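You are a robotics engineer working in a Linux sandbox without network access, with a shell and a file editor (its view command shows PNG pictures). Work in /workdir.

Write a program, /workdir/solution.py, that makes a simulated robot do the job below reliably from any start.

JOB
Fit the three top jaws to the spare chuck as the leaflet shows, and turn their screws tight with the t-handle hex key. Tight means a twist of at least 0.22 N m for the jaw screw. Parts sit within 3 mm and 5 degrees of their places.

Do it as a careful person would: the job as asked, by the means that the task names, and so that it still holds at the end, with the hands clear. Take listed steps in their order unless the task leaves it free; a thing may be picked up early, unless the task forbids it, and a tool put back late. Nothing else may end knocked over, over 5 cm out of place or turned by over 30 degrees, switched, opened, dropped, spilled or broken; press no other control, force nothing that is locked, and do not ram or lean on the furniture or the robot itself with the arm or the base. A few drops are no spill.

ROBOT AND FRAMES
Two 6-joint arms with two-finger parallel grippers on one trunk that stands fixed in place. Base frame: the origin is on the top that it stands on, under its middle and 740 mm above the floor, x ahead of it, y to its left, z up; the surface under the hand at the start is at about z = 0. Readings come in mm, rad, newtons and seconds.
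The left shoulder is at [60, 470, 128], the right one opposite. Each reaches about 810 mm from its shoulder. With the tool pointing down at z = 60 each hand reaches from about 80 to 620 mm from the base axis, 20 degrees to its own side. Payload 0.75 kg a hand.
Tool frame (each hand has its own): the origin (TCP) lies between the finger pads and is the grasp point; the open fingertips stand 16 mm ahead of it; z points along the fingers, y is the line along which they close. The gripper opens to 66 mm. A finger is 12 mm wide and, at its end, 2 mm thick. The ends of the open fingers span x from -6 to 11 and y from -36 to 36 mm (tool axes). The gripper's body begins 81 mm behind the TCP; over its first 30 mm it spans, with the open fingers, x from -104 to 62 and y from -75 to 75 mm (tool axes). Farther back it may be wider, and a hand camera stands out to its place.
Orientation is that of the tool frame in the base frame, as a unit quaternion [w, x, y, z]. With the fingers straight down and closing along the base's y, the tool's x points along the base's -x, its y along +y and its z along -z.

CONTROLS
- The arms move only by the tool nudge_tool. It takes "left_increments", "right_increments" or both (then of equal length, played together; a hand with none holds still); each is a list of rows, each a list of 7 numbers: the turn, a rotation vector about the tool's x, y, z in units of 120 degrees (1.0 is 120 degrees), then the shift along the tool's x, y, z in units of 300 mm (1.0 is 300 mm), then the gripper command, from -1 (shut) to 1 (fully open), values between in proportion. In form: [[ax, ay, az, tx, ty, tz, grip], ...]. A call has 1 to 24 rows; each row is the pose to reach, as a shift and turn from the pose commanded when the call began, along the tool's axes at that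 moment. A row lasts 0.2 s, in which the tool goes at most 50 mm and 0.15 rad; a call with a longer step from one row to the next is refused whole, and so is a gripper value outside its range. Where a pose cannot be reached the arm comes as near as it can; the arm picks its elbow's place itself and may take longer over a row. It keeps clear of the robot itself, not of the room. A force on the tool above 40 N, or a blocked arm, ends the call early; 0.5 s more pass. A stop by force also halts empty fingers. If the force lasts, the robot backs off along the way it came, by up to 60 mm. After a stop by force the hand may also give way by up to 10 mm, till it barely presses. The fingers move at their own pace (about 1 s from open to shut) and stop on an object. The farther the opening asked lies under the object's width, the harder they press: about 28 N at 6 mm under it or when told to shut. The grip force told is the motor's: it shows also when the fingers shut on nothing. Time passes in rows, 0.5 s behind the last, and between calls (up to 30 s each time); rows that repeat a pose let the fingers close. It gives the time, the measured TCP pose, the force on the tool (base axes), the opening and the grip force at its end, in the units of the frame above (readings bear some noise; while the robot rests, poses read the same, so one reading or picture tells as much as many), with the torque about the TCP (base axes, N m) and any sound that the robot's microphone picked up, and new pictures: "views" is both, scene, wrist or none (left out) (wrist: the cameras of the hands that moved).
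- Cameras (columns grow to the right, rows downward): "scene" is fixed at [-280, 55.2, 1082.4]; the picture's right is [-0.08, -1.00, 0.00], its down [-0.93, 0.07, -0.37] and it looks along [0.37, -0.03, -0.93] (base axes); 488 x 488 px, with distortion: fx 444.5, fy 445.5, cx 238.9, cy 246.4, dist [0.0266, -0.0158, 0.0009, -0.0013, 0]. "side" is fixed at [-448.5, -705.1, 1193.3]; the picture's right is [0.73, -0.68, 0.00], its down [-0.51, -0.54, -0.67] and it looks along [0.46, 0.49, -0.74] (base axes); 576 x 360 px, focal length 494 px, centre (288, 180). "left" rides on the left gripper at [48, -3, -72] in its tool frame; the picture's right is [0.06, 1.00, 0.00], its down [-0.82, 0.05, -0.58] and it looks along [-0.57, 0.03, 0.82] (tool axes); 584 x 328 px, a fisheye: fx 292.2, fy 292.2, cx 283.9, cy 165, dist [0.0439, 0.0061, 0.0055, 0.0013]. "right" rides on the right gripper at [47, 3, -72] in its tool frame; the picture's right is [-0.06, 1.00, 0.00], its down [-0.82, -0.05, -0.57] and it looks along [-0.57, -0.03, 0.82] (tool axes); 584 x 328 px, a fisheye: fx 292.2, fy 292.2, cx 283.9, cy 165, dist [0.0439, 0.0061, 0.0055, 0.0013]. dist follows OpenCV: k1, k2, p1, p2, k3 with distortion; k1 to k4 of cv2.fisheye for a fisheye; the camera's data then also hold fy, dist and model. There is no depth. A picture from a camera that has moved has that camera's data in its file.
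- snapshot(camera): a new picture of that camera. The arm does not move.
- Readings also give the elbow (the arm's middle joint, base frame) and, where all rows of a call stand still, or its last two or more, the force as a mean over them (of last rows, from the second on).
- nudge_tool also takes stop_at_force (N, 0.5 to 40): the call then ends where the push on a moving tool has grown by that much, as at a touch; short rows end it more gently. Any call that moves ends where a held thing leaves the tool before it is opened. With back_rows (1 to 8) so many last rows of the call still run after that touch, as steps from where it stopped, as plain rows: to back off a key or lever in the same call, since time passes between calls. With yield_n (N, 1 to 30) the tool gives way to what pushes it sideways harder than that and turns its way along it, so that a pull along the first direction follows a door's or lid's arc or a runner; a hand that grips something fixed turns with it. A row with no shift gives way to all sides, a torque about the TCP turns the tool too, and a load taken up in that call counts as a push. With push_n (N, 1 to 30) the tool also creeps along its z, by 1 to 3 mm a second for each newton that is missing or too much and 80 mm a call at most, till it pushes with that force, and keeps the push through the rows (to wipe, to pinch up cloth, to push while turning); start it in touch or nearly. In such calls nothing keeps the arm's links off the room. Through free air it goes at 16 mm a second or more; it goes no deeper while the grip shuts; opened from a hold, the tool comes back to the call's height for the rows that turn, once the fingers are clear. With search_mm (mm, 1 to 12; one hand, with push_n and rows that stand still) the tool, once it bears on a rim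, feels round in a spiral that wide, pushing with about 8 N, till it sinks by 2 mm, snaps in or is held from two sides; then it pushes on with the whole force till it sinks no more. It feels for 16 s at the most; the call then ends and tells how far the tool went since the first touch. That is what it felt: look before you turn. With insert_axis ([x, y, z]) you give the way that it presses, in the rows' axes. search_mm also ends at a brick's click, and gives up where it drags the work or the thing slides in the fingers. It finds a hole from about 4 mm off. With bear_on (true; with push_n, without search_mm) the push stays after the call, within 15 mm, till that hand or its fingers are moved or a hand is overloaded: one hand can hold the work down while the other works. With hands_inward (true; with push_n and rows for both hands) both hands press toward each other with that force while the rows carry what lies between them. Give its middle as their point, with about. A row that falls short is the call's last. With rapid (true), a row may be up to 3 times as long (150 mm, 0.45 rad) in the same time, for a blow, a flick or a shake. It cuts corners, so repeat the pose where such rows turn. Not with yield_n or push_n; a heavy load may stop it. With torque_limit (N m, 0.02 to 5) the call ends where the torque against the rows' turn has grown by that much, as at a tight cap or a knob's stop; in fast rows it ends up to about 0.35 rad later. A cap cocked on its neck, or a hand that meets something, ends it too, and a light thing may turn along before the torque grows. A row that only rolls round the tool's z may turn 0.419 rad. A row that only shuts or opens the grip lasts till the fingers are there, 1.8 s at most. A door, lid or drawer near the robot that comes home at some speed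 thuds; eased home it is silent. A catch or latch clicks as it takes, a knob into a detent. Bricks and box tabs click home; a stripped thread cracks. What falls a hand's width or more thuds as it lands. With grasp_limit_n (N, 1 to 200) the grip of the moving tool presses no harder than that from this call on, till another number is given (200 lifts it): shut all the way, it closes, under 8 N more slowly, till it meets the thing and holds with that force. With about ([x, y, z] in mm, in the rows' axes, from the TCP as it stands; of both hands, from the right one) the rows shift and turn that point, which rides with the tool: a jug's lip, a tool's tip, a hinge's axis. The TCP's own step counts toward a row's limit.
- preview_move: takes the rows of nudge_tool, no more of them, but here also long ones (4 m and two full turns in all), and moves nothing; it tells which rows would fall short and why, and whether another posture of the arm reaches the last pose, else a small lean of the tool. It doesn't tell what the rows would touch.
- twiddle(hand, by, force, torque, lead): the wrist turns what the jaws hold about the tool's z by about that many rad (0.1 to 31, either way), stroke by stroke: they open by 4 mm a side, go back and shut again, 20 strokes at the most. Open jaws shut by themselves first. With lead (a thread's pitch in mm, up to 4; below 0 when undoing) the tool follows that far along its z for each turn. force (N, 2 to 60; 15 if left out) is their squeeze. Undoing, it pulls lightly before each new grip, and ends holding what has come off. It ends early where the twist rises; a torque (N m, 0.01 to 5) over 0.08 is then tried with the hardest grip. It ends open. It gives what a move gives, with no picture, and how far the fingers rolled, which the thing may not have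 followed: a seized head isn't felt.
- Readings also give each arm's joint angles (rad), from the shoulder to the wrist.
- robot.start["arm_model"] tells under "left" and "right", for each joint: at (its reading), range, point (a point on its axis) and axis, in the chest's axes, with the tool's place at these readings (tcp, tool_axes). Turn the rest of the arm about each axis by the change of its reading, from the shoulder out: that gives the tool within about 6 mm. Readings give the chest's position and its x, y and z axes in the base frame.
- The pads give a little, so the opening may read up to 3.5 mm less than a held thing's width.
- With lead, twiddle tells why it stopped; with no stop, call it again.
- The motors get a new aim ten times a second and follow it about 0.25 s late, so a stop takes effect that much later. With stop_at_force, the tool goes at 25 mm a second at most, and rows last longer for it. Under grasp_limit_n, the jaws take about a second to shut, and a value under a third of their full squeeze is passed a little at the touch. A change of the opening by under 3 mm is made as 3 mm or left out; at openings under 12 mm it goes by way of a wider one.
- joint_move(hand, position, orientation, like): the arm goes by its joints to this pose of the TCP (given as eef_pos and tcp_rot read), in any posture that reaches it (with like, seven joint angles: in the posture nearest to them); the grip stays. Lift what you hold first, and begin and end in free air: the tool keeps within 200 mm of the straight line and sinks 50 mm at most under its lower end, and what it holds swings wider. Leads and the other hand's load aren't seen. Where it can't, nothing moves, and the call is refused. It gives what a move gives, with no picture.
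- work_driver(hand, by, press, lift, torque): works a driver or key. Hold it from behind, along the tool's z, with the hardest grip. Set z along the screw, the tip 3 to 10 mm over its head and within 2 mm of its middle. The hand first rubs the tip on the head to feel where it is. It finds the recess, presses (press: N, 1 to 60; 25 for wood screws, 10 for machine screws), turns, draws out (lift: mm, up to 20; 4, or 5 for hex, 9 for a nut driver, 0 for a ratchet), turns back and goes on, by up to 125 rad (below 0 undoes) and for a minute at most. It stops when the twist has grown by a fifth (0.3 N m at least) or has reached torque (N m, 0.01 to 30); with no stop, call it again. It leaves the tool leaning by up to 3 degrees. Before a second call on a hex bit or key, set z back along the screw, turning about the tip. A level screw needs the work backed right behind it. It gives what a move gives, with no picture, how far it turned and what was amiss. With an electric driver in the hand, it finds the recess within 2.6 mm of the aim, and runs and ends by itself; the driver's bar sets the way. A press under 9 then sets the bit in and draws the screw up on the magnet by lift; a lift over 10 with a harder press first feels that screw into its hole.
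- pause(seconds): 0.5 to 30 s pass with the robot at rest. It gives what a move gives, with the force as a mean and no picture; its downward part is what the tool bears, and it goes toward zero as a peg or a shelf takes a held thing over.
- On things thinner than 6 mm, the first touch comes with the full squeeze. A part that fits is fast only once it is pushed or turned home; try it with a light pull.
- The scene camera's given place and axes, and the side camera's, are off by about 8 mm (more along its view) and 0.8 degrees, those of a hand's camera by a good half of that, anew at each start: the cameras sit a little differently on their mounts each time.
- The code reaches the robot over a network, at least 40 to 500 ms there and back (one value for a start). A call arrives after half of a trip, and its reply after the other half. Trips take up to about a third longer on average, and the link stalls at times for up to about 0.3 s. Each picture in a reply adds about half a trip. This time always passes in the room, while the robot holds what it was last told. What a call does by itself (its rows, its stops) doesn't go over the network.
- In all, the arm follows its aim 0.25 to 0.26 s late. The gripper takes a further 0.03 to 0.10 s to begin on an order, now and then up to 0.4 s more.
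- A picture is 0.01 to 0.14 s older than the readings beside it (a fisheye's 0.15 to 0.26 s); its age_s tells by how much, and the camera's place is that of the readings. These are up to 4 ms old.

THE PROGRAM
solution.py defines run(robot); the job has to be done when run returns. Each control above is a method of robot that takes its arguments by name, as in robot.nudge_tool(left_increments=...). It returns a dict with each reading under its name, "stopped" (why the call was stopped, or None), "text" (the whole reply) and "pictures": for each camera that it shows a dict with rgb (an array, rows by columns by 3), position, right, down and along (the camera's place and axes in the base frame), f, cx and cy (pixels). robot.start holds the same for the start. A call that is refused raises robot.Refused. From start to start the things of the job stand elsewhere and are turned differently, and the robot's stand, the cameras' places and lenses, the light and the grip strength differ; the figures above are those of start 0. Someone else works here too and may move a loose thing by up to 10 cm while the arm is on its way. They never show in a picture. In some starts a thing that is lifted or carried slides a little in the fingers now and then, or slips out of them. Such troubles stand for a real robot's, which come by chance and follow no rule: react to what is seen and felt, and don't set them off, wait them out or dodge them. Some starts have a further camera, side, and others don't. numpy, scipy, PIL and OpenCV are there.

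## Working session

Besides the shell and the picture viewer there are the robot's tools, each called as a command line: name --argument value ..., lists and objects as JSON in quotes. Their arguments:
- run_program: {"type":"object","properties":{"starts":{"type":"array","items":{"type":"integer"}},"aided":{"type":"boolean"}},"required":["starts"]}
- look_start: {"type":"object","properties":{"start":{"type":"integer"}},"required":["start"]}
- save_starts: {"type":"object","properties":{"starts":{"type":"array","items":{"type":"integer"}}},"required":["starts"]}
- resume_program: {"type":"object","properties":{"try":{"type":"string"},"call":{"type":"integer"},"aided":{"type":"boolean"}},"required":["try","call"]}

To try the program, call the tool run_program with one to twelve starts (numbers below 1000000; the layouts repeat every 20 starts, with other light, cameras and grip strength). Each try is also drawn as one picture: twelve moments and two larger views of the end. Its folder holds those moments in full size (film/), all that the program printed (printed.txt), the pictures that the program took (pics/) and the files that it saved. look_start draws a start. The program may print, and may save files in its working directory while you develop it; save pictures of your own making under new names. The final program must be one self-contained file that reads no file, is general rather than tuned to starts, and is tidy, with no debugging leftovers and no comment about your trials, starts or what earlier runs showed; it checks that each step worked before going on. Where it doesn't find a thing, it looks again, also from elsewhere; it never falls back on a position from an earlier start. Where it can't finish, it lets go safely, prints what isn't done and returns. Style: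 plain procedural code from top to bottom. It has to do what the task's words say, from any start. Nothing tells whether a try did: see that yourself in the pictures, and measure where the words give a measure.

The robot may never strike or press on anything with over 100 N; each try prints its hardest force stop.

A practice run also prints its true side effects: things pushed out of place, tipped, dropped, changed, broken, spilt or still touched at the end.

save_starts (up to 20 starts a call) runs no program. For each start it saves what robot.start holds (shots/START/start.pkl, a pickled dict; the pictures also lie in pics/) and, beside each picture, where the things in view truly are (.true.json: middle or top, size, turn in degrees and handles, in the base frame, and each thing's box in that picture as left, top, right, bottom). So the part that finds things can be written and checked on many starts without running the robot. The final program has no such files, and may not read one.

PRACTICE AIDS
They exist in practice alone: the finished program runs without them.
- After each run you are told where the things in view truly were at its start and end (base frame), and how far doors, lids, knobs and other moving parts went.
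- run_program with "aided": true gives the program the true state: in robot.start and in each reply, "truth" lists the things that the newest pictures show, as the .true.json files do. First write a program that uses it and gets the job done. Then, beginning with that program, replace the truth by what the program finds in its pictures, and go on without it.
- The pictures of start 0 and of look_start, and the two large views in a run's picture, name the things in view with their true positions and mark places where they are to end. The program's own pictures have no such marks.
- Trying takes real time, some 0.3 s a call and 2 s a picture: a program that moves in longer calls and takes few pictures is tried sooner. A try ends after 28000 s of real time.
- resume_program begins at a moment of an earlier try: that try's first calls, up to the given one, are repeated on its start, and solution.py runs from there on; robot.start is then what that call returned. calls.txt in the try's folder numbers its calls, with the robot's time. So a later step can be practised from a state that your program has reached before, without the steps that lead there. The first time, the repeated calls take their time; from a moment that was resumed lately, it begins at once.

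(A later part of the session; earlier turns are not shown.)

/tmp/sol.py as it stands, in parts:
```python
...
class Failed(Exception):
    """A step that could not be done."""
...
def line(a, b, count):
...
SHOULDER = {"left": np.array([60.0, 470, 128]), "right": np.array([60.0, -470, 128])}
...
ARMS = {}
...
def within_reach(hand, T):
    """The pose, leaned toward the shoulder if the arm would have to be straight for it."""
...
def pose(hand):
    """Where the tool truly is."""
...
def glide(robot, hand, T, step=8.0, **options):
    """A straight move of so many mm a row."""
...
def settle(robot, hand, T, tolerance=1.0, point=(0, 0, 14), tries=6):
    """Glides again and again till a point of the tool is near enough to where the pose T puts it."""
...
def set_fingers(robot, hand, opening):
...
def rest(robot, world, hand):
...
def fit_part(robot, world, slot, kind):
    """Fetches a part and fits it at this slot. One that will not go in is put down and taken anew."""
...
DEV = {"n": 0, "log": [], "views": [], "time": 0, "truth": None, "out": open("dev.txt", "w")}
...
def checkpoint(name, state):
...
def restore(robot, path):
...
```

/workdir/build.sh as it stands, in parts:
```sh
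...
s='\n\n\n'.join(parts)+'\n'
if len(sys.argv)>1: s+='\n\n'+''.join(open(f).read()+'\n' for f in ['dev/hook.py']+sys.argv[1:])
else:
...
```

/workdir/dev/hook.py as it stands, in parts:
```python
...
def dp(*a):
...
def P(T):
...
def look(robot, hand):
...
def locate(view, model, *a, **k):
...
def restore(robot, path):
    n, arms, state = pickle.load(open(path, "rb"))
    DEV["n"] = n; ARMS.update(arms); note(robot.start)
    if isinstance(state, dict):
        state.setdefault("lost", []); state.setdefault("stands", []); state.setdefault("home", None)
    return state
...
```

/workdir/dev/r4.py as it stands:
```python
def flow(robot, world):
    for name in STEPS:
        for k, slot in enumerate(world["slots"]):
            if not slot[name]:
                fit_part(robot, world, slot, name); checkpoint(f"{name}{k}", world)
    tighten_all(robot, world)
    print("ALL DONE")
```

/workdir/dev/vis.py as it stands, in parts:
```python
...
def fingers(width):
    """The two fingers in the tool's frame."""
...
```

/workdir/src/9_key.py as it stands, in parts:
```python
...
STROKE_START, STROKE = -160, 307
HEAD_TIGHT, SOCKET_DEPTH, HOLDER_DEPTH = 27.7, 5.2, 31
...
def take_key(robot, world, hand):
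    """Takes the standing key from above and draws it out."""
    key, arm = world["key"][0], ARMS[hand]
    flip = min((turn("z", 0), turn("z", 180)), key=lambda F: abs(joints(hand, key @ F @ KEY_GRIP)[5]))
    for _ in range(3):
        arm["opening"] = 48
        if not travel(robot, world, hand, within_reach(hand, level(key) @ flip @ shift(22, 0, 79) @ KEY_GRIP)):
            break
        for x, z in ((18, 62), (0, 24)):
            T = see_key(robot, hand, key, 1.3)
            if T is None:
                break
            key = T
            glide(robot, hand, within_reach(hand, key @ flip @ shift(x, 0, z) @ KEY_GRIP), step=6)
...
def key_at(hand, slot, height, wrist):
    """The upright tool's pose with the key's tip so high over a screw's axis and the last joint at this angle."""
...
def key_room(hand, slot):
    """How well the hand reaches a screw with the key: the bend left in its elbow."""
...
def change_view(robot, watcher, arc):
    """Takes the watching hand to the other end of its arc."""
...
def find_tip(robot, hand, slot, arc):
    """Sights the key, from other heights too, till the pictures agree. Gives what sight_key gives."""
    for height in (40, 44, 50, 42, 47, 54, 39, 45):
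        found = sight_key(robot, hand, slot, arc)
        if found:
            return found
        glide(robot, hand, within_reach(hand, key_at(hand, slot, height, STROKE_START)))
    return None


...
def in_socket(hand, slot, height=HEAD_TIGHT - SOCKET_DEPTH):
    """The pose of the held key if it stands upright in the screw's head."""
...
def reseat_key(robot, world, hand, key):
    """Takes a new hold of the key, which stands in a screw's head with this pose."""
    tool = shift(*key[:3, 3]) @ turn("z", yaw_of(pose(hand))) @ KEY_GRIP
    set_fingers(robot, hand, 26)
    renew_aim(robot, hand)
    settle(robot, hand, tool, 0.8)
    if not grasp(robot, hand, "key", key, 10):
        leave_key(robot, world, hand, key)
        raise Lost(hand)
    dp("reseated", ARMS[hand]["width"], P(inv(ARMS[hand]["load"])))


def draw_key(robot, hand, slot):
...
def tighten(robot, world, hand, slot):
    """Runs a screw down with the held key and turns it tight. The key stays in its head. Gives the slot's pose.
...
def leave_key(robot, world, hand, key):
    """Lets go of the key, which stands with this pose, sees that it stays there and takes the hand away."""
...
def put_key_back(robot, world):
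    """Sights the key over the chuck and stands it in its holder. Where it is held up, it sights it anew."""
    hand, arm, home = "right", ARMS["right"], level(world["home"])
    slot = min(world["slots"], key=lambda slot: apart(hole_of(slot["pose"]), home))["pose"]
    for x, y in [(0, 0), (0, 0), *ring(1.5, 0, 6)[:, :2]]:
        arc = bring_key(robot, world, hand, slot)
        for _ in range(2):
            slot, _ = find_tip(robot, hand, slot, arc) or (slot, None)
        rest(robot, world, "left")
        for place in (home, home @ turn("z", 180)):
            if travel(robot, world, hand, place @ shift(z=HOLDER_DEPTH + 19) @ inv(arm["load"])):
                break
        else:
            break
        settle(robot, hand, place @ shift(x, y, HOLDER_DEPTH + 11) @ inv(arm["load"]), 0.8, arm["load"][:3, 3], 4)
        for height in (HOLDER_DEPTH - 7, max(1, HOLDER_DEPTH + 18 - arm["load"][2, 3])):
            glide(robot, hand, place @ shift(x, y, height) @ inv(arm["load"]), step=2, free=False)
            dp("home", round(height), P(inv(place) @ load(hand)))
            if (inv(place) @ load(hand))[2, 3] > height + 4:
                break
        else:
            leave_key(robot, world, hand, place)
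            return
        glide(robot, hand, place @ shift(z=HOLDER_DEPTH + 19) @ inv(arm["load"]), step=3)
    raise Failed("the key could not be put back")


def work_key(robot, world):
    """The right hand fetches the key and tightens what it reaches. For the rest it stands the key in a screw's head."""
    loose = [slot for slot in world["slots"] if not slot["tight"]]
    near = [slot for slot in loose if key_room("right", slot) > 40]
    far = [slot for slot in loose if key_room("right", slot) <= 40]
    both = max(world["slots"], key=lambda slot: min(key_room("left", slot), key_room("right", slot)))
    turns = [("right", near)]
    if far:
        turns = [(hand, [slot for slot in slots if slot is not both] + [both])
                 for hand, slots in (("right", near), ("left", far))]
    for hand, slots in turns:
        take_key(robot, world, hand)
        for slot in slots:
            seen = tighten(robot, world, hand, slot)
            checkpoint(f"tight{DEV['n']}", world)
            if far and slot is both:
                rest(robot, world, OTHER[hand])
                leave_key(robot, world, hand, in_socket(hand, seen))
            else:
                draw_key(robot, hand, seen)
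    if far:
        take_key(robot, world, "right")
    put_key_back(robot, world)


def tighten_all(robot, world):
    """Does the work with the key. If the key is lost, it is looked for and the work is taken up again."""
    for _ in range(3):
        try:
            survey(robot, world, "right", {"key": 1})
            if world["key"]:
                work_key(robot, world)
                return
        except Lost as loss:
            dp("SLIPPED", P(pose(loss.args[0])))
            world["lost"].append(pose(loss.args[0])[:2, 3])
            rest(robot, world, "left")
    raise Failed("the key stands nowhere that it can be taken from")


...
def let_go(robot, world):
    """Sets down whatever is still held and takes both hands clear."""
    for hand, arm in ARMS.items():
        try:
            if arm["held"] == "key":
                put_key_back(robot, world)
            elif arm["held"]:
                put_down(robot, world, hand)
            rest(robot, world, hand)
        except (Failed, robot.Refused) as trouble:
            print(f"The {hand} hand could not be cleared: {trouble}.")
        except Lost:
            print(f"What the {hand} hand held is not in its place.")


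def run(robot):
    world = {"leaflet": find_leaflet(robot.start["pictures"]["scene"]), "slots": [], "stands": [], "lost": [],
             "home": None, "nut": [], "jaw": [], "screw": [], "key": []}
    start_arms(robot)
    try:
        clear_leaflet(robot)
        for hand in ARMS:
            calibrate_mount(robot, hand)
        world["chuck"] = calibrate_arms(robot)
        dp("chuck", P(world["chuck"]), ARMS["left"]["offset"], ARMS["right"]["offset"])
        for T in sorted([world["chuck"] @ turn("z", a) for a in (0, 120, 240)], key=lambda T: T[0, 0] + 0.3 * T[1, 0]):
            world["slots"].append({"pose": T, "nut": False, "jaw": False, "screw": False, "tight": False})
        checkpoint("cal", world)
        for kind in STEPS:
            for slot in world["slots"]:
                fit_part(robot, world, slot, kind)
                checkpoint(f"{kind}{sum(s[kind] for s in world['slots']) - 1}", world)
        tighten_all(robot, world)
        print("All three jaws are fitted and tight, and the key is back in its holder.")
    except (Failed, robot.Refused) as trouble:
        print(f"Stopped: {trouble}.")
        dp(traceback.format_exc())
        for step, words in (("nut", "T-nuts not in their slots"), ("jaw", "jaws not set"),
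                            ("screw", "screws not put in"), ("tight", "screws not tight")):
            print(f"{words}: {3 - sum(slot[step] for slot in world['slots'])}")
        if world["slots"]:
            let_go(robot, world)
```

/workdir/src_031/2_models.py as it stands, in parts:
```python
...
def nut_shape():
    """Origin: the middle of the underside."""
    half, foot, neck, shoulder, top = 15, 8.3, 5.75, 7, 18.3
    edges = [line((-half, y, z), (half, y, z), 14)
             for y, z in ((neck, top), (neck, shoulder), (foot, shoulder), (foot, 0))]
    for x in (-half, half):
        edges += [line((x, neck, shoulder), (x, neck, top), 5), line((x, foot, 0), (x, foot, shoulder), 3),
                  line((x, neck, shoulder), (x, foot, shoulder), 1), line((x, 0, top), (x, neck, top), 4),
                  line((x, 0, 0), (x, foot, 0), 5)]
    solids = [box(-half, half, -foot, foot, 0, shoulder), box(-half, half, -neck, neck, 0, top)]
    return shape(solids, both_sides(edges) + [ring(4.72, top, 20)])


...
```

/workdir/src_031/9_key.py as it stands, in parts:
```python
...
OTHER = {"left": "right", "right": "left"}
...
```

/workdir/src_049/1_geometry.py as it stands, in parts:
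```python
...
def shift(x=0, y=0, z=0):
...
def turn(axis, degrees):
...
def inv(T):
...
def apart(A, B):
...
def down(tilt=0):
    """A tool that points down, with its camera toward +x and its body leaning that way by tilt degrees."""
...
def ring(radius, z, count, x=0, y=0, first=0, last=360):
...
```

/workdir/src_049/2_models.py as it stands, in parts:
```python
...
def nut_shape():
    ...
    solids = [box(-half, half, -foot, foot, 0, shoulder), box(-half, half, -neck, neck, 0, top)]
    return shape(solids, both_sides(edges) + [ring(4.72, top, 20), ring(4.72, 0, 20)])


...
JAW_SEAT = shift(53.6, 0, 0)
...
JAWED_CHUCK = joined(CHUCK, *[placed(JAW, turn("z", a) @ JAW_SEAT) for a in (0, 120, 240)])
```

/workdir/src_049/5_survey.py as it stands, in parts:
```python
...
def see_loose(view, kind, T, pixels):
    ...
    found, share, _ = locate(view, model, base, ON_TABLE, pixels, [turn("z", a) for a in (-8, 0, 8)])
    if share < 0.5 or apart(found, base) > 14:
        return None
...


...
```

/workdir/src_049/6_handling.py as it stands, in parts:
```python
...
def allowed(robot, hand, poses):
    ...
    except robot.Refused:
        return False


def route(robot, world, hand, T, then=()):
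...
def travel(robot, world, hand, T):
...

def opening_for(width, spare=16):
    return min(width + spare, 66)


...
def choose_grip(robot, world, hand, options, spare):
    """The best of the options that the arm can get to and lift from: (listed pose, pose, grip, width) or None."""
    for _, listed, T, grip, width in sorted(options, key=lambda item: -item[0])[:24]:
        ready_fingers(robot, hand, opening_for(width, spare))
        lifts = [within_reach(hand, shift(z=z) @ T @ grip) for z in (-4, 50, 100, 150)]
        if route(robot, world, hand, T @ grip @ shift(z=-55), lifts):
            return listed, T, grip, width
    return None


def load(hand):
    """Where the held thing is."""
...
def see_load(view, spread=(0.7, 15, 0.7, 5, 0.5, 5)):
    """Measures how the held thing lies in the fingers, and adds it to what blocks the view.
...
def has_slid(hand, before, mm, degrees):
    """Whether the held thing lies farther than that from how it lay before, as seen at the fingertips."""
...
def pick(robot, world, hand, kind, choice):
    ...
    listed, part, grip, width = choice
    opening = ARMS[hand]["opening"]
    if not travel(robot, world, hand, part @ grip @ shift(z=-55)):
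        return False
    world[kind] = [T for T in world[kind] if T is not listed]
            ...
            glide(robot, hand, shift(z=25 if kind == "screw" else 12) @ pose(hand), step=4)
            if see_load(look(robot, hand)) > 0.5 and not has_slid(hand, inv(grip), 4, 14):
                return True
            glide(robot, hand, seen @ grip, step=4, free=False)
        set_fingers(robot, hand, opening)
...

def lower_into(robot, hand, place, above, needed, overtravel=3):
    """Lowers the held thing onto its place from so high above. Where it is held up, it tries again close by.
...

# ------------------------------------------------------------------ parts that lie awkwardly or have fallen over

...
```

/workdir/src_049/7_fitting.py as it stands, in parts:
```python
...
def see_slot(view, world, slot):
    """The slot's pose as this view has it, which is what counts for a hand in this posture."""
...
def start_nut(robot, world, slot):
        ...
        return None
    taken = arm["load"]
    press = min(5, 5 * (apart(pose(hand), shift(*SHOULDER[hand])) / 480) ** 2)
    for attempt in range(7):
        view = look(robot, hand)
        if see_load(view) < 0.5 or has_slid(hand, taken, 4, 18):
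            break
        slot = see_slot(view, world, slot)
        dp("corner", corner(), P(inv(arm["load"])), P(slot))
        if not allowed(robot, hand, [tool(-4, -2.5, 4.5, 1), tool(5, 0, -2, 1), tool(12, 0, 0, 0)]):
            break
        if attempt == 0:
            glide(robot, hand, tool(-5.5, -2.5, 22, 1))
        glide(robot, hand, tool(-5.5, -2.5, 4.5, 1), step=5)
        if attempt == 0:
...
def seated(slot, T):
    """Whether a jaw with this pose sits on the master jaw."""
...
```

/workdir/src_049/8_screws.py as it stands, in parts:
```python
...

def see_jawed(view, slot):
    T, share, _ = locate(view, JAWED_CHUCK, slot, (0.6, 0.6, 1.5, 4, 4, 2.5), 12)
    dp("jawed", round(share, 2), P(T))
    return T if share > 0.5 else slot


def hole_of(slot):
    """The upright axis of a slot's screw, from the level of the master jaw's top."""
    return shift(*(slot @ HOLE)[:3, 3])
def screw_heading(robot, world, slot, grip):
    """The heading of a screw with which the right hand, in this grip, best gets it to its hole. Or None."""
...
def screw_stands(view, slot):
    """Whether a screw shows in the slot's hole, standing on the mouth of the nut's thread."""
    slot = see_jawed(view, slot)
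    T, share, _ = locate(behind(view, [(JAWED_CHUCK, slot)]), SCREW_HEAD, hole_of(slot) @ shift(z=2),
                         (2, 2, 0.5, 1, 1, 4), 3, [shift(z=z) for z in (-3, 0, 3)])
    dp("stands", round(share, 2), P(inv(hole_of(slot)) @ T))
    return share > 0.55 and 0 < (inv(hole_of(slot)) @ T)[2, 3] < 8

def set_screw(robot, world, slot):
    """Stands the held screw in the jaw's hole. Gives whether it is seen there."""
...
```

```bash
cd /workdir && cat > dev/jawstat.py <<'E'
import re,glob,numpy as np,sys
import cv2
rows=[]
for f in sorted(sum([glob.glob(f'runs/{p}/dev.txt') for p in sys.argv[1:]],[])):
    on=False;k=0;n=0
    for l in open(f):
        if 'checkpoint nut2' in l: on=True
        if 'checkpoint jaw' in l: k+=1;n=0
        if 'checkpoint jaw2' in l: on=False
        m=re.search(r'lower (from )?\(([-\d.]+),([-\d.]+),([-\d.]+) yaw ([-\d.]+)',l)
        if on and m:
            v=[float(x) for x in m.groups()[1:]]
            if m.group(1): a=v
            else: rows.append((k,n,*a,*v)); n+=1
R=np.array(rows); ims=[]
for k in range(3):
    im=np.full((600,600,3),255,np.uint8)
    for t in range(-2,3): cv2.line(im,(300+100*t,0),(300+100*t,600),(220,220,220),1); cv2.line(im,(0,300+100*t),(600,300+100*t),(220,220,220),1)
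    for r in R[R[:,0]==k]:
        c=(0,160,0) if r[8]<1.3 else (0,0,255); p=(int(300+100*r[2]),int(300-100*r[3]))
        cv2.circle(im,p,5 if r[1]==0 else 3,c,-1)
    S=R[R[:,0]==k]; ok=S[:,8]<1.3
    print(k,len(S),'first',ok[S[:,1]==0].mean().round(2),'from ok',S[ok,2:4].mean(0).round(2),'from bad',S[~ok,2:4].mean(0).round(2),'end ok',S[ok,6:8].mean(0).round(2),S[ok,6:8].std(0).round(2),'drift bad',(S[~ok,6:8]-S[~ok,2:4]).mean(0).round(2))
    ims.append(im)
cv2.imwrite('v/a.png',np.hstack(ims))
E
python3 dev/jawstat.py '03*' '04*' '05*'
```

```text
Traceback (most recent call last):
  File "/workdir/dev/jawstat.py", line 14, in <module>
    else: rows.append((k,n,*a,*v)); n+=1
                            ^
NameError: name 'a' is not defined
```

View /workdir/v/a.png

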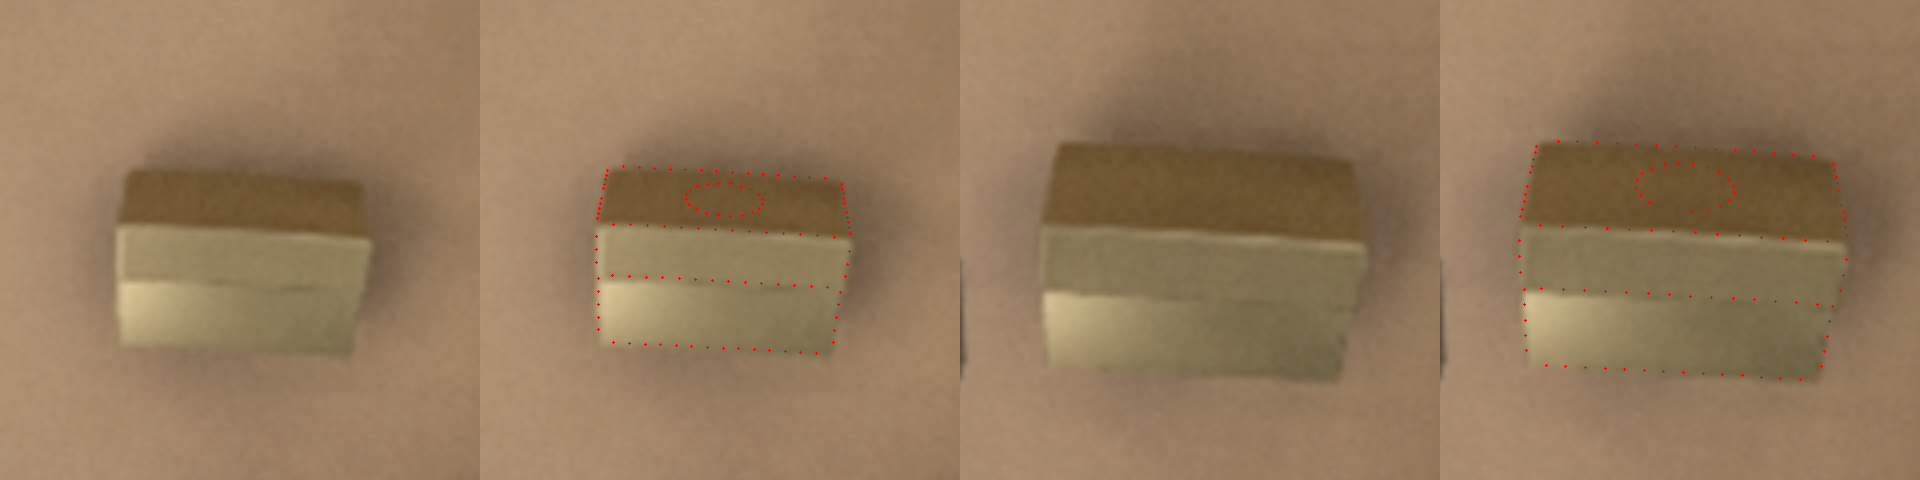

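```bash
cd /workdir && sed -i 's/on=False;k=0;n=0/on=False;k=0;n=0;a=None/; s/else: rows.append/elif a: rows.append/' dev/jawstat.py && python3 dev/jawstat.py '03*' '04*' '05*'
```

```text
0 44 first 0.59 from ok [-0.08 -0.27] from bad [-0.15  0.33] end ok [0.02 0.38] [0.33 0.46] drift bad [0.01 0.66]
1 53 first 0.5 from ok [-0.26  0.2 ] from bad [0.3  0.13] end ok [ 0.31 -0.02] [0.29 0.53] drift bad [ 1.11 -0.37]
2 28 first 0.82 from ok [ 0.06 -0.13] from bad [ 0.  -0.3] end ok [-0.23 -0.36] [0.41 0.42] drift bad [-0.22 -0.45]
```

View /workdir/v/a.png

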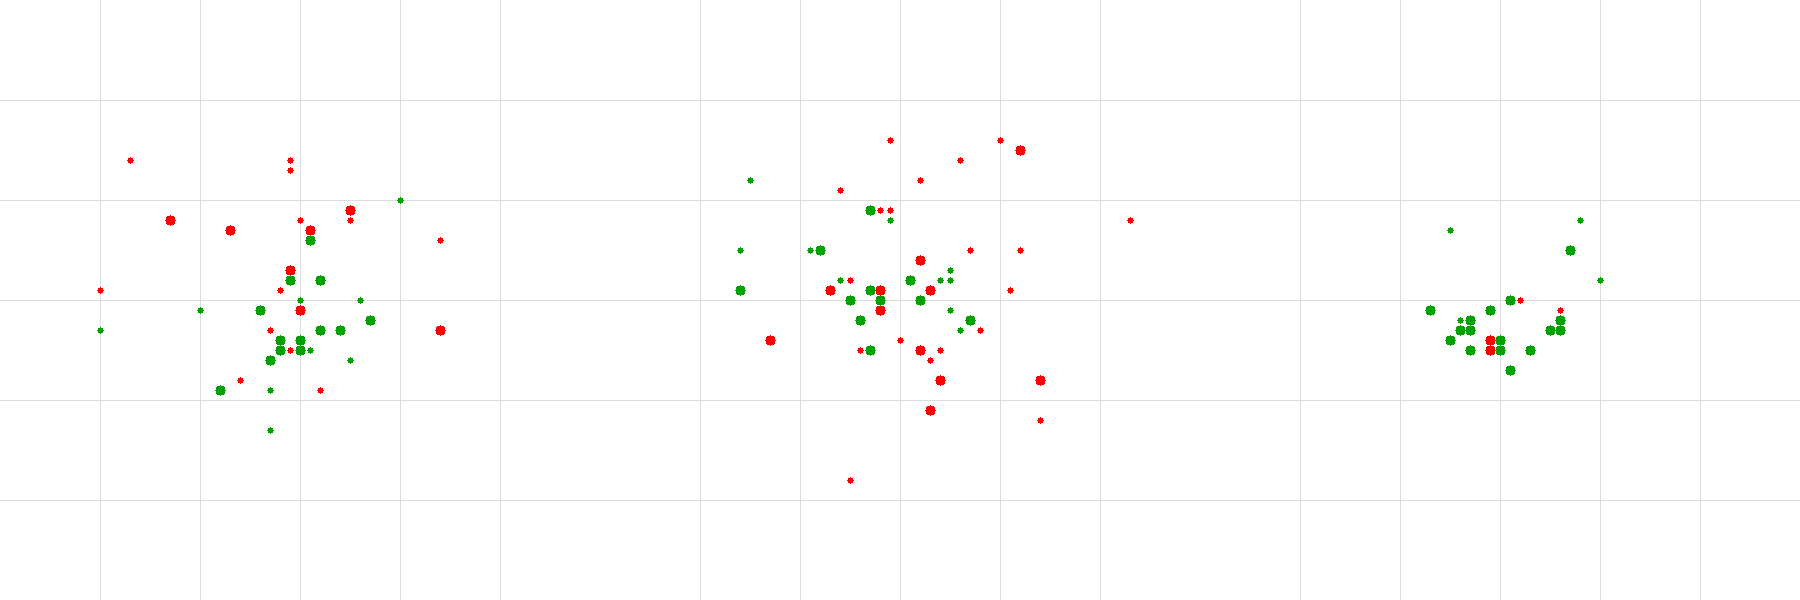

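```bash
cd /workdir && cp -r src src_052 && python3 - <<'E'
def sub(f,a,b):
    s=open(f).read(); assert s.count(a)==1,(f,a,s.count(a)); open(f,'w').write(s.replace(a,b))
def between(f,a,b,new):
    s=open(f).read(); i=s.index(a); j=s.index(b,i); open(f,'w').write(s[:i]+new+s[j:])
sub('src/2_models.py','[ring(4.72, top, 20), ring(4.72, 0, 20)]','[ring(4.72, top, 20)]')
sub('src/5_survey.py','if share < 0.5 or apart(found, base) > 14:','if share < 0.42 or apart(found, base) > 14:')
between('src/6_handling.py','def lower_into(','# ------------------------------------------------------------------ parts that lie',
'''def close_by(hand, place):
    """Small shifts with which to try a place, one after the other.

    Most go toward the shoulder, since an arm that presses down slides away from it.
    """
    x, y, _ = SHOULDER[hand] - place[:3, 3]
    toward = turn("z", np.degrees(np.arctan2(y, x)))
    return [toward @ shift(*offset) @ inv(toward) for offset in (
        (0.6, 0), (1.6, 0), (-0.3, 0), (0.8, 1), (0.8, -1), (2.8, 0), (0.6, 0), (-1.5, 0),
        (2, 1.3), (2, -1.3), (-0.5, 1.5), (-0.5, -1.5))]


def lower_into(robot, hand, place, above, stages):
    """Lowers the held thing from so high above its place, in stages of (height aimed at, height needed).

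    Gives whether it got down. Where it is held up, it is raised again.
    """
    in_hand = ARMS[hand]["load"]
    settle(robot, hand, place @ shift(z=above) @ inv(in_hand), 0.8, in_hand[:3, 3], 4)
    dp("lower from", P(inv(place) @ load(hand)))
    for height, needed in stages:
        glide(robot, hand, place @ shift(z=height) @ inv(in_hand), step=1.5, free=False)
        dp("lower", P(inv(place) @ load(hand)))
        if (inv(place) @ load(hand))[2, 3] > needed:
            glide(robot, hand, place @ shift(z=above + 3) @ inv(in_hand), step=2)
            return False
    return True


''')
between('src/7_fitting.py','    for _ in range(3):\n        if not lower_into','    else:\n        return False\n    set_fingers(robot, hand, 44)',
'''    taken = arm["load"]
    for aside in close_by(hand, slot):
        lowered = lower_into(robot, hand, aside @ slot @ JAW_SEAT, 5.5, [(-3, 1.3)])
        view = look(robot, hand)
        if see_load(view) < 0.5 or has_slid(hand, taken, 8, 15):
            return False
        slot = see_slot(view, world, slot)
        dp("jaw pressed", P(inv(slot @ JAW_SEAT) @ load(hand)))
        if lowered:
            if seated(slot, load(hand)):
                break
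            glide(robot, hand, shift(z=7) @ pose(hand), step=3)
''')
between('src/8_screws.py','def see_jawed(','def hole_of',
'''def see_jawed(view, slot):
    """The slot's pose as this view has it, or None if the chuck does not show with its jaws on."""
    T, share, _ = locate(view, JAWED_CHUCK, slot, (0.6, 0.6, 1.5, 4, 4, 2.5), 12)
    dp("jawed", round(share, 2), P(T))
    return T if share > 0.45 else None


''')
sub('src/8_screws.py','''    slot = see_jawed(view, slot)
    T, share''','''    slot = see_jawed(view, slot)
    if slot is None:
        return False
    T, share''')
between('src/8_screws.py','def set_screw(','    set_fingers(robot, hand, 26)',
'''def screw_over_hole(robot, world, slot):
    """Brings the held screw to the mouth of the jaw's counterbore. Gives the hole's pose for it, or None."""
    hand, arm = "right", ARMS["right"]
    heading, _ = screw_heading(robot, world, slot, inv(arm["load"])) or (None, None)
    dp("heading", heading)
    if heading is None:
        return None
    hole = hole_of(slot) @ turn("z", heading)
    if not travel(robot, world, hand, hole @ shift(z=45) @ inv(arm["load"])):
        return None
    for height in (31, 23):
        view = look(robot, hand)
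        if see_load(view) < 0.5:
            return None
        slot = see_jawed(view, slot)
        if slot is None:
            return None
        hole = hole_of(slot) @ turn("z", heading)
        dp("screw", P(inv(arm["load"])), P(inv(hole) @ load(hand)))
        settle(robot, hand, hole @ shift(z=height) @ inv(arm["load"]), 1.0, arm["load"][:3, 3], 3)
    return hole


def set_screw(robot, world, slot):
    """Stands the held screw in the jaw's hole. Gives whether it is seen there.

    It first goes only a little below the counterbore's floor, so that a miss does not turn it in the fingers.
    """
    hand = "right"
    for aside in close_by(hand, slot):
        hole = screw_over_hole(robot, world, slot)
        if hole is None:
            return False
        if lower_into(robot, hand, aside @ hole, 22, [(13, 15.5), (4, 12.5)]):
            break
    else:
        return False
''')
# variety after failed picks
sub('src/6_handling.py','''    """The best of the options that the arm can get to and lift from: (listed pose, pose, grip, width) or None."""
    for _, listed, T, grip, width in sorted(options, key=lambda item: -item[0])[:24]:
''','''    """The best of the options that the arm can get to and lift from: (listed pose, pose, grip, width) or None.

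    The more picks in a row have failed, the more the choice is left to chance, so that other grips get their turn.
    """
    doubt = 3 * max(world["misses"] - 1, 0)
    for _, listed, T, grip, width in sorted(options, key=lambda item: doubt * CHANCE.normal() - item[0])[:24]:
''')
sub('src/6_handling.py','''def opening_for(''','''CHANCE = np.random.default_rng(0)


def opening_for(''')
sub('src/6_handling.py','''    opening = ARMS[hand]["opening"]
    if not travel(robot, world, hand, part''','''    opening = ARMS[hand]["opening"]
    world["misses"] += 1
    if not travel(robot, world, hand, part''')
sub('src/6_handling.py','''inv(grip), 4, 14):
''','''inv(grip), 4, 14):
                world["misses"] = 0
''')
sub('src/9_key.py','''"home": None, "nut"''','''"misses": 0, "home": None, "nut"''')
sub('dev/hook.py','state.setdefault("home", None)','state.setdefault("home", None); state.setdefault("misses", 0)')
sub('src/9_key.py','''        glide(robot, hand, within_reach(hand, key_at(hand, slot, height, STROKE_START)))
    return None''','''        glide(robot, hand, within_reach(hand, key_at(hand, slot, height, STROKE_START)))
        change_view(robot, OTHER[hand], arc)
    return None''')
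E
sed -n '/^def set_screw/,/^# ---/p' src/8_screws.py; cat src/1_geometry.py | head -60
```

```text
def set_screw(robot, world, slot):
    """Stands the held screw in the jaw's hole. Gives whether it is seen there.

    It first goes only a little below the counterbore's floor, so that a miss does not turn it in the fingers.
    """
    hand = "right"
    for aside in close_by(hand, slot):
        hole = screw_over_hole(robot, world, slot)
        if hole is None:
            return False
        if lower_into(robot, hand, aside @ hole, 22, [(13, 15.5), (4, 12.5)]):
            break
    else:
        return False
    set_fingers(robot, hand, 26)
    inward = -slot[:3, 0]
    for step in ((0, 0, 25), (0, 0, 20), 25 * inward):
        glide(robot, hand, within_reach(hand, shift(*step) @ pose(hand)))
        if screw_stands(look(robot, hand), slot):
            return True
    return False


# ------------------------------------------------------------------ one part after the other
"""Fits the three top jaws to the chuck: T-nuts, jaws, screws, then the hex key.

Lengths are in mm and poses are 4 x 4 matrices. Things are found by laying edge models over the
pictures of the hand cameras.
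"""
import cv2
import numpy as np
from scipy.optimize import least_squares
from scipy.spatial import ConvexHull
from scipy.spatial.transform import Rotation


class Failed(Exception):
    """A step that could not be done."""


class Lost(Exception):
    """What a hand held, or was about to take, is gone. The argument names the hand."""


# ------------------------------------------------------------------ poses

def frame(R=np.eye(3), p=(0, 0, 0)):
    T = np.eye(4)
    T[:3, :3], T[:3, 3] = R, p
    return T


def shift(x=0, y=0, z=0):
    return frame(p=(x, y, z))


def turn(axis, degrees):
    c, s = np.cos(np.radians(degrees)), np.sin(np.radians(degrees))
    i, j = {"x": (1, 2), "y": (2, 0), "z": (0, 1)}[axis]
    T = np.eye(4)
    T[i, i], T[i, j], T[j, i], T[j, j] = c, -s, s, c
    return T


def inv(T):
    return frame(T[:3, :3].T, -T[:3, :3].T @ T[:3, 3])


def apply(T, points):
    return np.asarray(points, float) @ T[:3, :3].T + T[:3, 3]


def exp(v):
    """The pose of a rotation vector (rad) and a shift."""
    return frame(Rotation.from_rotvec(v[:3]).as_matrix(), v[3:])


def log(T):
    return np.r_[Rotation.from_matrix(T[:3, :3]).as_rotvec(), T[:3, 3]]


def unit(v):
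    return v / (np.linalg.norm(v, axis=-1, keepdims=True) + 1e-12)
```

```bash
cd /workdir && grep -H "SLIPPED" runs/0[345]*/dev.txt | sed 's#runs/##; s#/dev.txt##' | cut -c1-110 | tail -50; ls runs | grep -c .; df -h /workdir | tail -1
```

```text
036_start14:[238 397s] SLIPPED (-8.9,115.2,98.5 yaw 18.1 lean 159.7)
036_start14:[373 603s] SLIPPED (187.4,228.4,89.4 yaw 179.4 lean 154.8)
036_start53:[220 327s] SLIPPED (79.4,328.7,88.9 yaw 80.7 lean 155.0)
036_start62:[477 790s] SLIPPED (55.6,269.4,137.2 yaw 0.1 lean 142.3)
036_start62:[687 1076s] SLIPPED (131.1,268.7,85.6 yaw -0.4 lean 142.2)
036_start64:[242 326s] SLIPPED (12.3,137.9,39.0 yaw 170.7 lean 146.8)
036_start68:[104 151s] SLIPPED (9.5,234.4,136.4 yaw 162.6 lean 147.2)
036_start68:[308 417s] SLIPPED (-6.8,199.7,174.2 yaw -59.6 lean 142.4)
039_start53:[299 439s] SLIPPED (80.7,330.6,116.4 yaw 80.6 lean 154.9)
039_start81:[363 439s] SLIPPED (216.0,395.3,89.3 yaw 172.1 lean 179.9)
039_start85:[211 281s] SLIPPED (90.1,200.7,90.5 yaw -172.3 lean 147.6)
039_start89:[466 726s] SLIPPED (173.1,285.6,162.4 yaw 62.4 lean 167.4)
047_start91:[639 750s] SLIPPED (216.7,-287.6,139.4 yaw -171.3 lean 179.8)
048_start91:[713 858s] SLIPPED (173.9,-322.9,140.1 yaw -89.8 lean 179.8)
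049_start101:[1250 1717s] SLIPPED (174.7,-279.1,136.5 yaw -91.6 lean 167.5)
049_start107:[314 401s] SLIPPED (134.3,264.7,86.0 yaw -148.2 lean 169.5)
049_start107:[453 557s] SLIPPED (270.2,261.9,123.8 yaw 165.5 lean 170.4)
049_start108:[446 600s] SLIPPED (57.0,303.4,87.9 yaw 88.1 lean 179.6)
052_start106:[626 757s] SLIPPED (50.6,-196.9,71.3 yaw -150.1 lean 160.0)
052_start106:[666 797s] SLIPPED (47.8,-197.2,120.9 yaw -149.7 lean 160.2)
052_start117:[314 362s] SLIPPED (137.6,155.0,135.7 yaw 145.7 lean 147.6)
155
/dev/vda        252G   15G   67G  19% /
```

```bash
cd /workdir && for r in runs/049_* runs/05[0-2]_*; do echo -n "${r#runs/}: "; awk '/ home [0-9]/{printf "%s %s  ", $4, $5} /key 0/{k=$7} END{print "key yaw", k}' $r/dev.txt | cut -c1-250; done | grep -v '^$'
```

```text
049_start100: key yaw 89.2
049_start101: key yaw 87.9
049_start103: key yaw 90.4
049_start104: key yaw 90.2
049_start105: key yaw 91.2
049_start106: key yaw 
049_start107: key yaw 89.7
049_start108: key yaw 90.2
049_start109: key yaw 89.4
049_start110: key yaw 89.7
049_start111: key yaw 93.3
049_start112: key yaw 90.1
050_start110: 24 (1.0,-0.6,25.7  1 (0.7,-0.7,1.8  key yaw 89.8
051_start111: 24 (-0.1,0.3,24.2  5 (0.7,0.2,4.5  key yaw 91.0
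052_start106: 24 (0.6,-0.0,23.6  1 (1.1,-0.2,1.0  key yaw 89.7
052_start113: 24 (0.9,0.9,24.7  1 (1.4,-0.5,1.5  key yaw 88.6
052_start114: key yaw 
052_start115: 24 (1.3,-0.7,24.4  1 (0.9,-0.2,1.2  key yaw 87.9
052_start116: 24 (0.5,-0.2,24.4  3 (0.8,0.4,3.4  key yaw 89.3
052_start117: key yaw 
052_start118: 24 (0.4,-0.1,24.6  1 (-0.0,0.0,1.2  key yaw 89.1
052_start119: 24 (0.4,-0.1,24.3  1 (0.9,0.0,1.6  key yaw 89.8
052_start120: 24 (0.1,0.3,24.4  1 (0.4,0.3,0.9  key yaw 89.4
052_start121: 24 (0.3,0.4,23.8  1 (-0.0,0.2,0.6  key yaw 89.0
052_start122: 24 (-0.1,-0.6,24.4  1 (-0.2,-0.3,1.8  key yaw 89.4
052_start123: 24 (0.7,-0.6,25.3  1 (0.9,-0.7,1.7  key yaw 90.0
```

```bash
cd /workdir && python3 - <<'E'
def sub(f,a,b):
    s=open(f).read(); assert s.count(a)==1,(f,a,s.count(a)); open(f,'w').write(s.replace(a,b))
def between(f,a,b,new):
    s=open(f).read(); i=s.index(a); j=s.index(b,i); open(f,'w').write(s[:i]+new+s[j:])
f='src/9_key.py'
sub(f,'    for x, y in [(0, 0), (0, 0), *ring(1.5, 0, 6)[:, :2]]:\n','    for aside in close_by(hand, home):\n')
between(f,'        settle(robot, hand, place @ shift(x, y, HOLDER_DEPTH + 11)','    raise Failed("the key could not be put back")',
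'''        heights = HOLDER_DEPTH - 7, max(1, HOLDER_DEPTH + 18 - arm["load"][2, 3])
        if lower_into(robot, hand, aside @ place, HOLDER_DEPTH + 11, [(height, height + 4) for height in heights]):
            leave_key(robot, world, hand, place)
            return
''')
between(f,'def work_key(','def tighten_all(',
'''def shared_slot(world):
    """The slot that both hands reach best with the key."""
    return max(world["slots"], key=lambda slot: min(key_room("left", slot), key_room("right", slot)))


def hand_over(robot, world, hand):
    """Tightens the screw that both hands reach and leaves the key in its head, where the other hand takes it."""
    seen = tighten(robot, world, hand, shared_slot(world))
    rest(robot, world, OTHER[hand])
    leave_key(robot, world, hand, in_socket(hand, seen))
    take_key(robot, world, OTHER[hand])


def work_key(robot, world):
    """The right hand fetches the key, tightens what it reaches and puts it back. The left does the rest in between."""
    loose = [("right" if key_room("right", slot) > 40 else "left", slot) for slot in world["slots"] if not slot["tight"]]
    shared = shared_slot(world) if any(hand == "left" for hand, _ in loose) else None
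    take_key(robot, world, "right")
    for hand in ("right", "left"):
        for slot in [slot for whose, slot in loose if whose == hand and slot is not shared]:
            draw_key(robot, hand, tighten(robot, world, hand, slot))
            checkpoint(f"tight{DEV['n']}", world)
        if shared:
            hand_over(robot, world, hand)
    put_key_back(robot, world)


''')
sub(f,'''            if arm["held"] == "key":
                put_key_back(robot, world)
''','''            if arm["held"] == "key" and hand == "left":
                hand_over(robot, world, hand)
            elif arm["held"] == "key":
                put_key_back(robot, world)
''')
E
./build.sh; ./build.sh dev/r4.py; grep -n "checkpoint" runs/052_start11[457]/dev.txt | grep -E "screw1|nut1"
```

```text
long 670
long 1028
long 1897
runs/052_start114/dev.txt:39:[201 304s] checkpoint nut1
runs/052_start114/dev.txt:148:[600 758s] checkpoint screw1
runs/052_start115/dev.txt:39:[192 277s] checkpoint nut1
runs/052_start115/dev.txt:127:[538 652s] checkpoint screw1
runs/052_start117/dev.txt:81:[430 520s] checkpoint nut1
```

```bash
cd /workdir && cat > dev/r7.py <<'E'
def main(robot):
    path = {652: "052_start115/ck_screw1", 758: "052_start114/ck_screw1", 520: "052_start117/ck_nut1"}[round(robot.start["time"])]
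    world = restore(robot, f"/workdir/runs/{path}.pkl")
    if "117" in path:
        fit_part(robot, world, world["slots"][2], "nut")
        for slot in world["slots"]: fit_part(robot, world, slot, "jaw")
    else:
        fit_part(robot, world, world["slots"][2], "screw")
    print("DONE")
E
./build.sh dev/r4.py dev/r7.py
```

```text
(no output)
```

resume_program --try "052_start115" --call 538

```text
start 115: the program ran to its end; ended at 703 s after 49 calls; force stops 0; side effects: none; picture: runs/053_start115/film.png
truly, at the start (base frame, mm): t-nut middle [5.0, 179.0, 9.0], turned -26.0 degrees; top jaw middle [126.0, 142.0, 20.0], turned -1.0 degrees; t-nut middle [57.0, 140.0, 9.0], turned 2.0 degrees; top jaw middle [212.0, 164.0, 20.0], turned 8.0 degrees; t-nut middle [31.0, 259.0, 9.0], turned 40.0 degrees; top jaw middle [196.0, 265.0, 20.0], turned -39.0 degrees; jaw screw middle [50.0, -195.0, 21.0], turned -90.0 degrees; jaw screw middle [50.0, -240.0, 21.0], turned -90.0 degrees; jaw screw middle [50.0, -285.0, 21.0], turned -90.0 degrees; leaflet middle [425.0, 104.0, 133.0], turned -75.0 degrees; t-handle hex key middle [180.0, -250.0, 57.0], turned -90.0 degrees
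truly, at the end (base frame, mm): t-nut middle [91.0, 0.0, 72.0], turned -180.0 degrees; top jaw middle [187.0, -46.0, 98.0], turned -60.0 degrees; t-nut middle [194.0, 60.0, 72.0], turned 60.0 degrees; top jaw middle [186.0, 47.0, 98.0], turned 59.0 degrees; t-nut middle [195.0, -59.0, 72.0], turned -60.0 degrees; top jaw middle [107.0, 0.0, 98.0], turned 180.0 degrees; jaw screw middle [194.0, 60.0, 95.0], turned -56.0 degrees; jaw screw middle [91.0, 0.0, 95.0], turned -42.0 degrees; jaw screw middle [195.0, -59.0, 95.0], turned -45.0 degrees; leaflet middle [425.0, 104.0, 133.0], turned -75.0 degrees; t-handle hex key middle [180.0, -250.0, 57.0], turned -90.0 degrees
DONE
calls 587 time 703 cpu 2
```

resume_program --try "052_start114" --call 600

```text
start 114: the program ran to its end; ended at 759 s after 0 calls; force stops 0; side effects: none; picture: runs/054_start114/film.png
truly, at the start (base frame, mm): t-nut middle [0.0, 116.0, 9.0], turned 17.0 degrees; top jaw middle [296.0, 223.0, 20.0], turned -19.0 degrees; t-nut middle [-4.0, 181.0, 9.0], turned -18.0 degrees; top jaw middle [271.0, 322.0, 20.0], turned -27.0 degrees; t-nut middle [10.0, 258.0, 9.0], turned 8.0 degrees; top jaw middle [130.0, 335.0, 20.0], turned 8.0 degrees; jaw screw middle [50.0, -145.0, 21.0], turned -90.0 degrees; jaw screw middle [50.0, -190.0, 21.0], turned -90.0 degrees; jaw screw middle [50.0, -235.0, 21.0], turned -90.0 degrees; t-handle hex key middle [180.0, -200.0, 57.0], turned -90.0 degrees; leaflet middle [387.0, -59.0, 133.0], turned -106.0 degrees
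truly, at the end (base frame, mm): t-nut middle [195.0, 109.0, 72.0], turned -120.0 degrees; top jaw middle [187.0, 4.0, 98.0], turned -60.0 degrees; t-nut middle [194.0, -10.0, 72.0], turned -59.0 degrees; top jaw middle [107.0, 50.0, 98.0], turned -180.0 degrees; t-nut middle [91.0, 50.0, 72.0], turned 1.0 degrees; top jaw middle [187.0, 96.0, 98.0], turned 60.0 degrees; jaw screw middle [91.0, 50.0, 95.0], turned -35.0 degrees; jaw screw middle [50.0, -190.0, 21.0], turned -90.0 degrees; jaw screw middle [194.0, -10.0, 95.0], turned -43.0 degrees; leaflet middle [387.0, -59.0, 133.0], turned -106.0 degrees; t-handle hex key middle [180.0, -200.0, 57.0], turned -90.0 degrees
~~~~~~~~~~~~~~~~~~~~~~~~~~~~~~~~~~~~~~~~~~~~~~~~~~~~~~~~~~~~~~~~~~~~~~~~~~~~~~~~~~~~~~~^^^^^^^^^^^^^^^^^^^^^^^^^^^^
KeyError: 759

calls 0 time 0 cpu 0
```

resume_program --try "052_start117" --call 430

```text
start 117: the program ran to its end; ended at 895 s after 326 calls; force stops 0; side effects: none; picture: runs/055_start117/film.png
truly, at the start (base frame, mm): t-nut middle [140.0, 154.0, 9.0], turned -33.0 degrees; top jaw middle [257.0, 171.0, 20.0], turned 5.0 degrees; t-nut middle [62.0, 185.0, 9.0], turned 28.0 degrees; top jaw middle [259.0, 245.0, 20.0], turned -30.0 degrees; t-nut middle [118.0, 355.0, 9.0], turned 30.0 degrees; top jaw middle [175.0, 238.0, 20.0], turned -3.0 degrees; jaw screw middle [50.0, -195.0, 21.0], turned -90.0 degrees; jaw screw middle [50.0, -240.0, 21.0], turned -90.0 degrees; jaw screw middle [50.0, -285.0, 21.0], turned -90.0 degrees; leaflet middle [420.0, -114.0, 133.0], turned -77.0 degrees; t-handle hex key middle [180.0, -250.0, 57.0], turned -90.0 degrees
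truly, at the end (base frame, mm): t-nut middle [195.0, 60.0, 72.0], turned -120.0 degrees; top jaw middle [187.0, 47.0, 98.0], turned 60.0 degrees; t-nut middle [91.0, 0.0, 72.0], turned 179.0 degrees; top jaw middle [187.0, -46.0, 98.0], turned -60.0 degrees; t-nut middle [195.0, -59.0, 72.0], turned 120.0 degrees; top jaw middle [107.0, 0.0, 98.0], turned -180.0 degrees; jaw screw middle [50.0, -195.0, 21.0], turned -90.0 degrees; jaw screw middle [50.0, -240.0, 21.0], turned -90.0 degrees; jaw screw middle [50.0, -285.0, 21.0], turned -90.0 degrees; t-handle hex key middle [180.0, -250.0, 57.0], turned -90.0 degrees; leaflet middle [420.0, -114.0, 133.0], turned -77.0 degrees
DONE
calls 756 time 895 cpu 18
```

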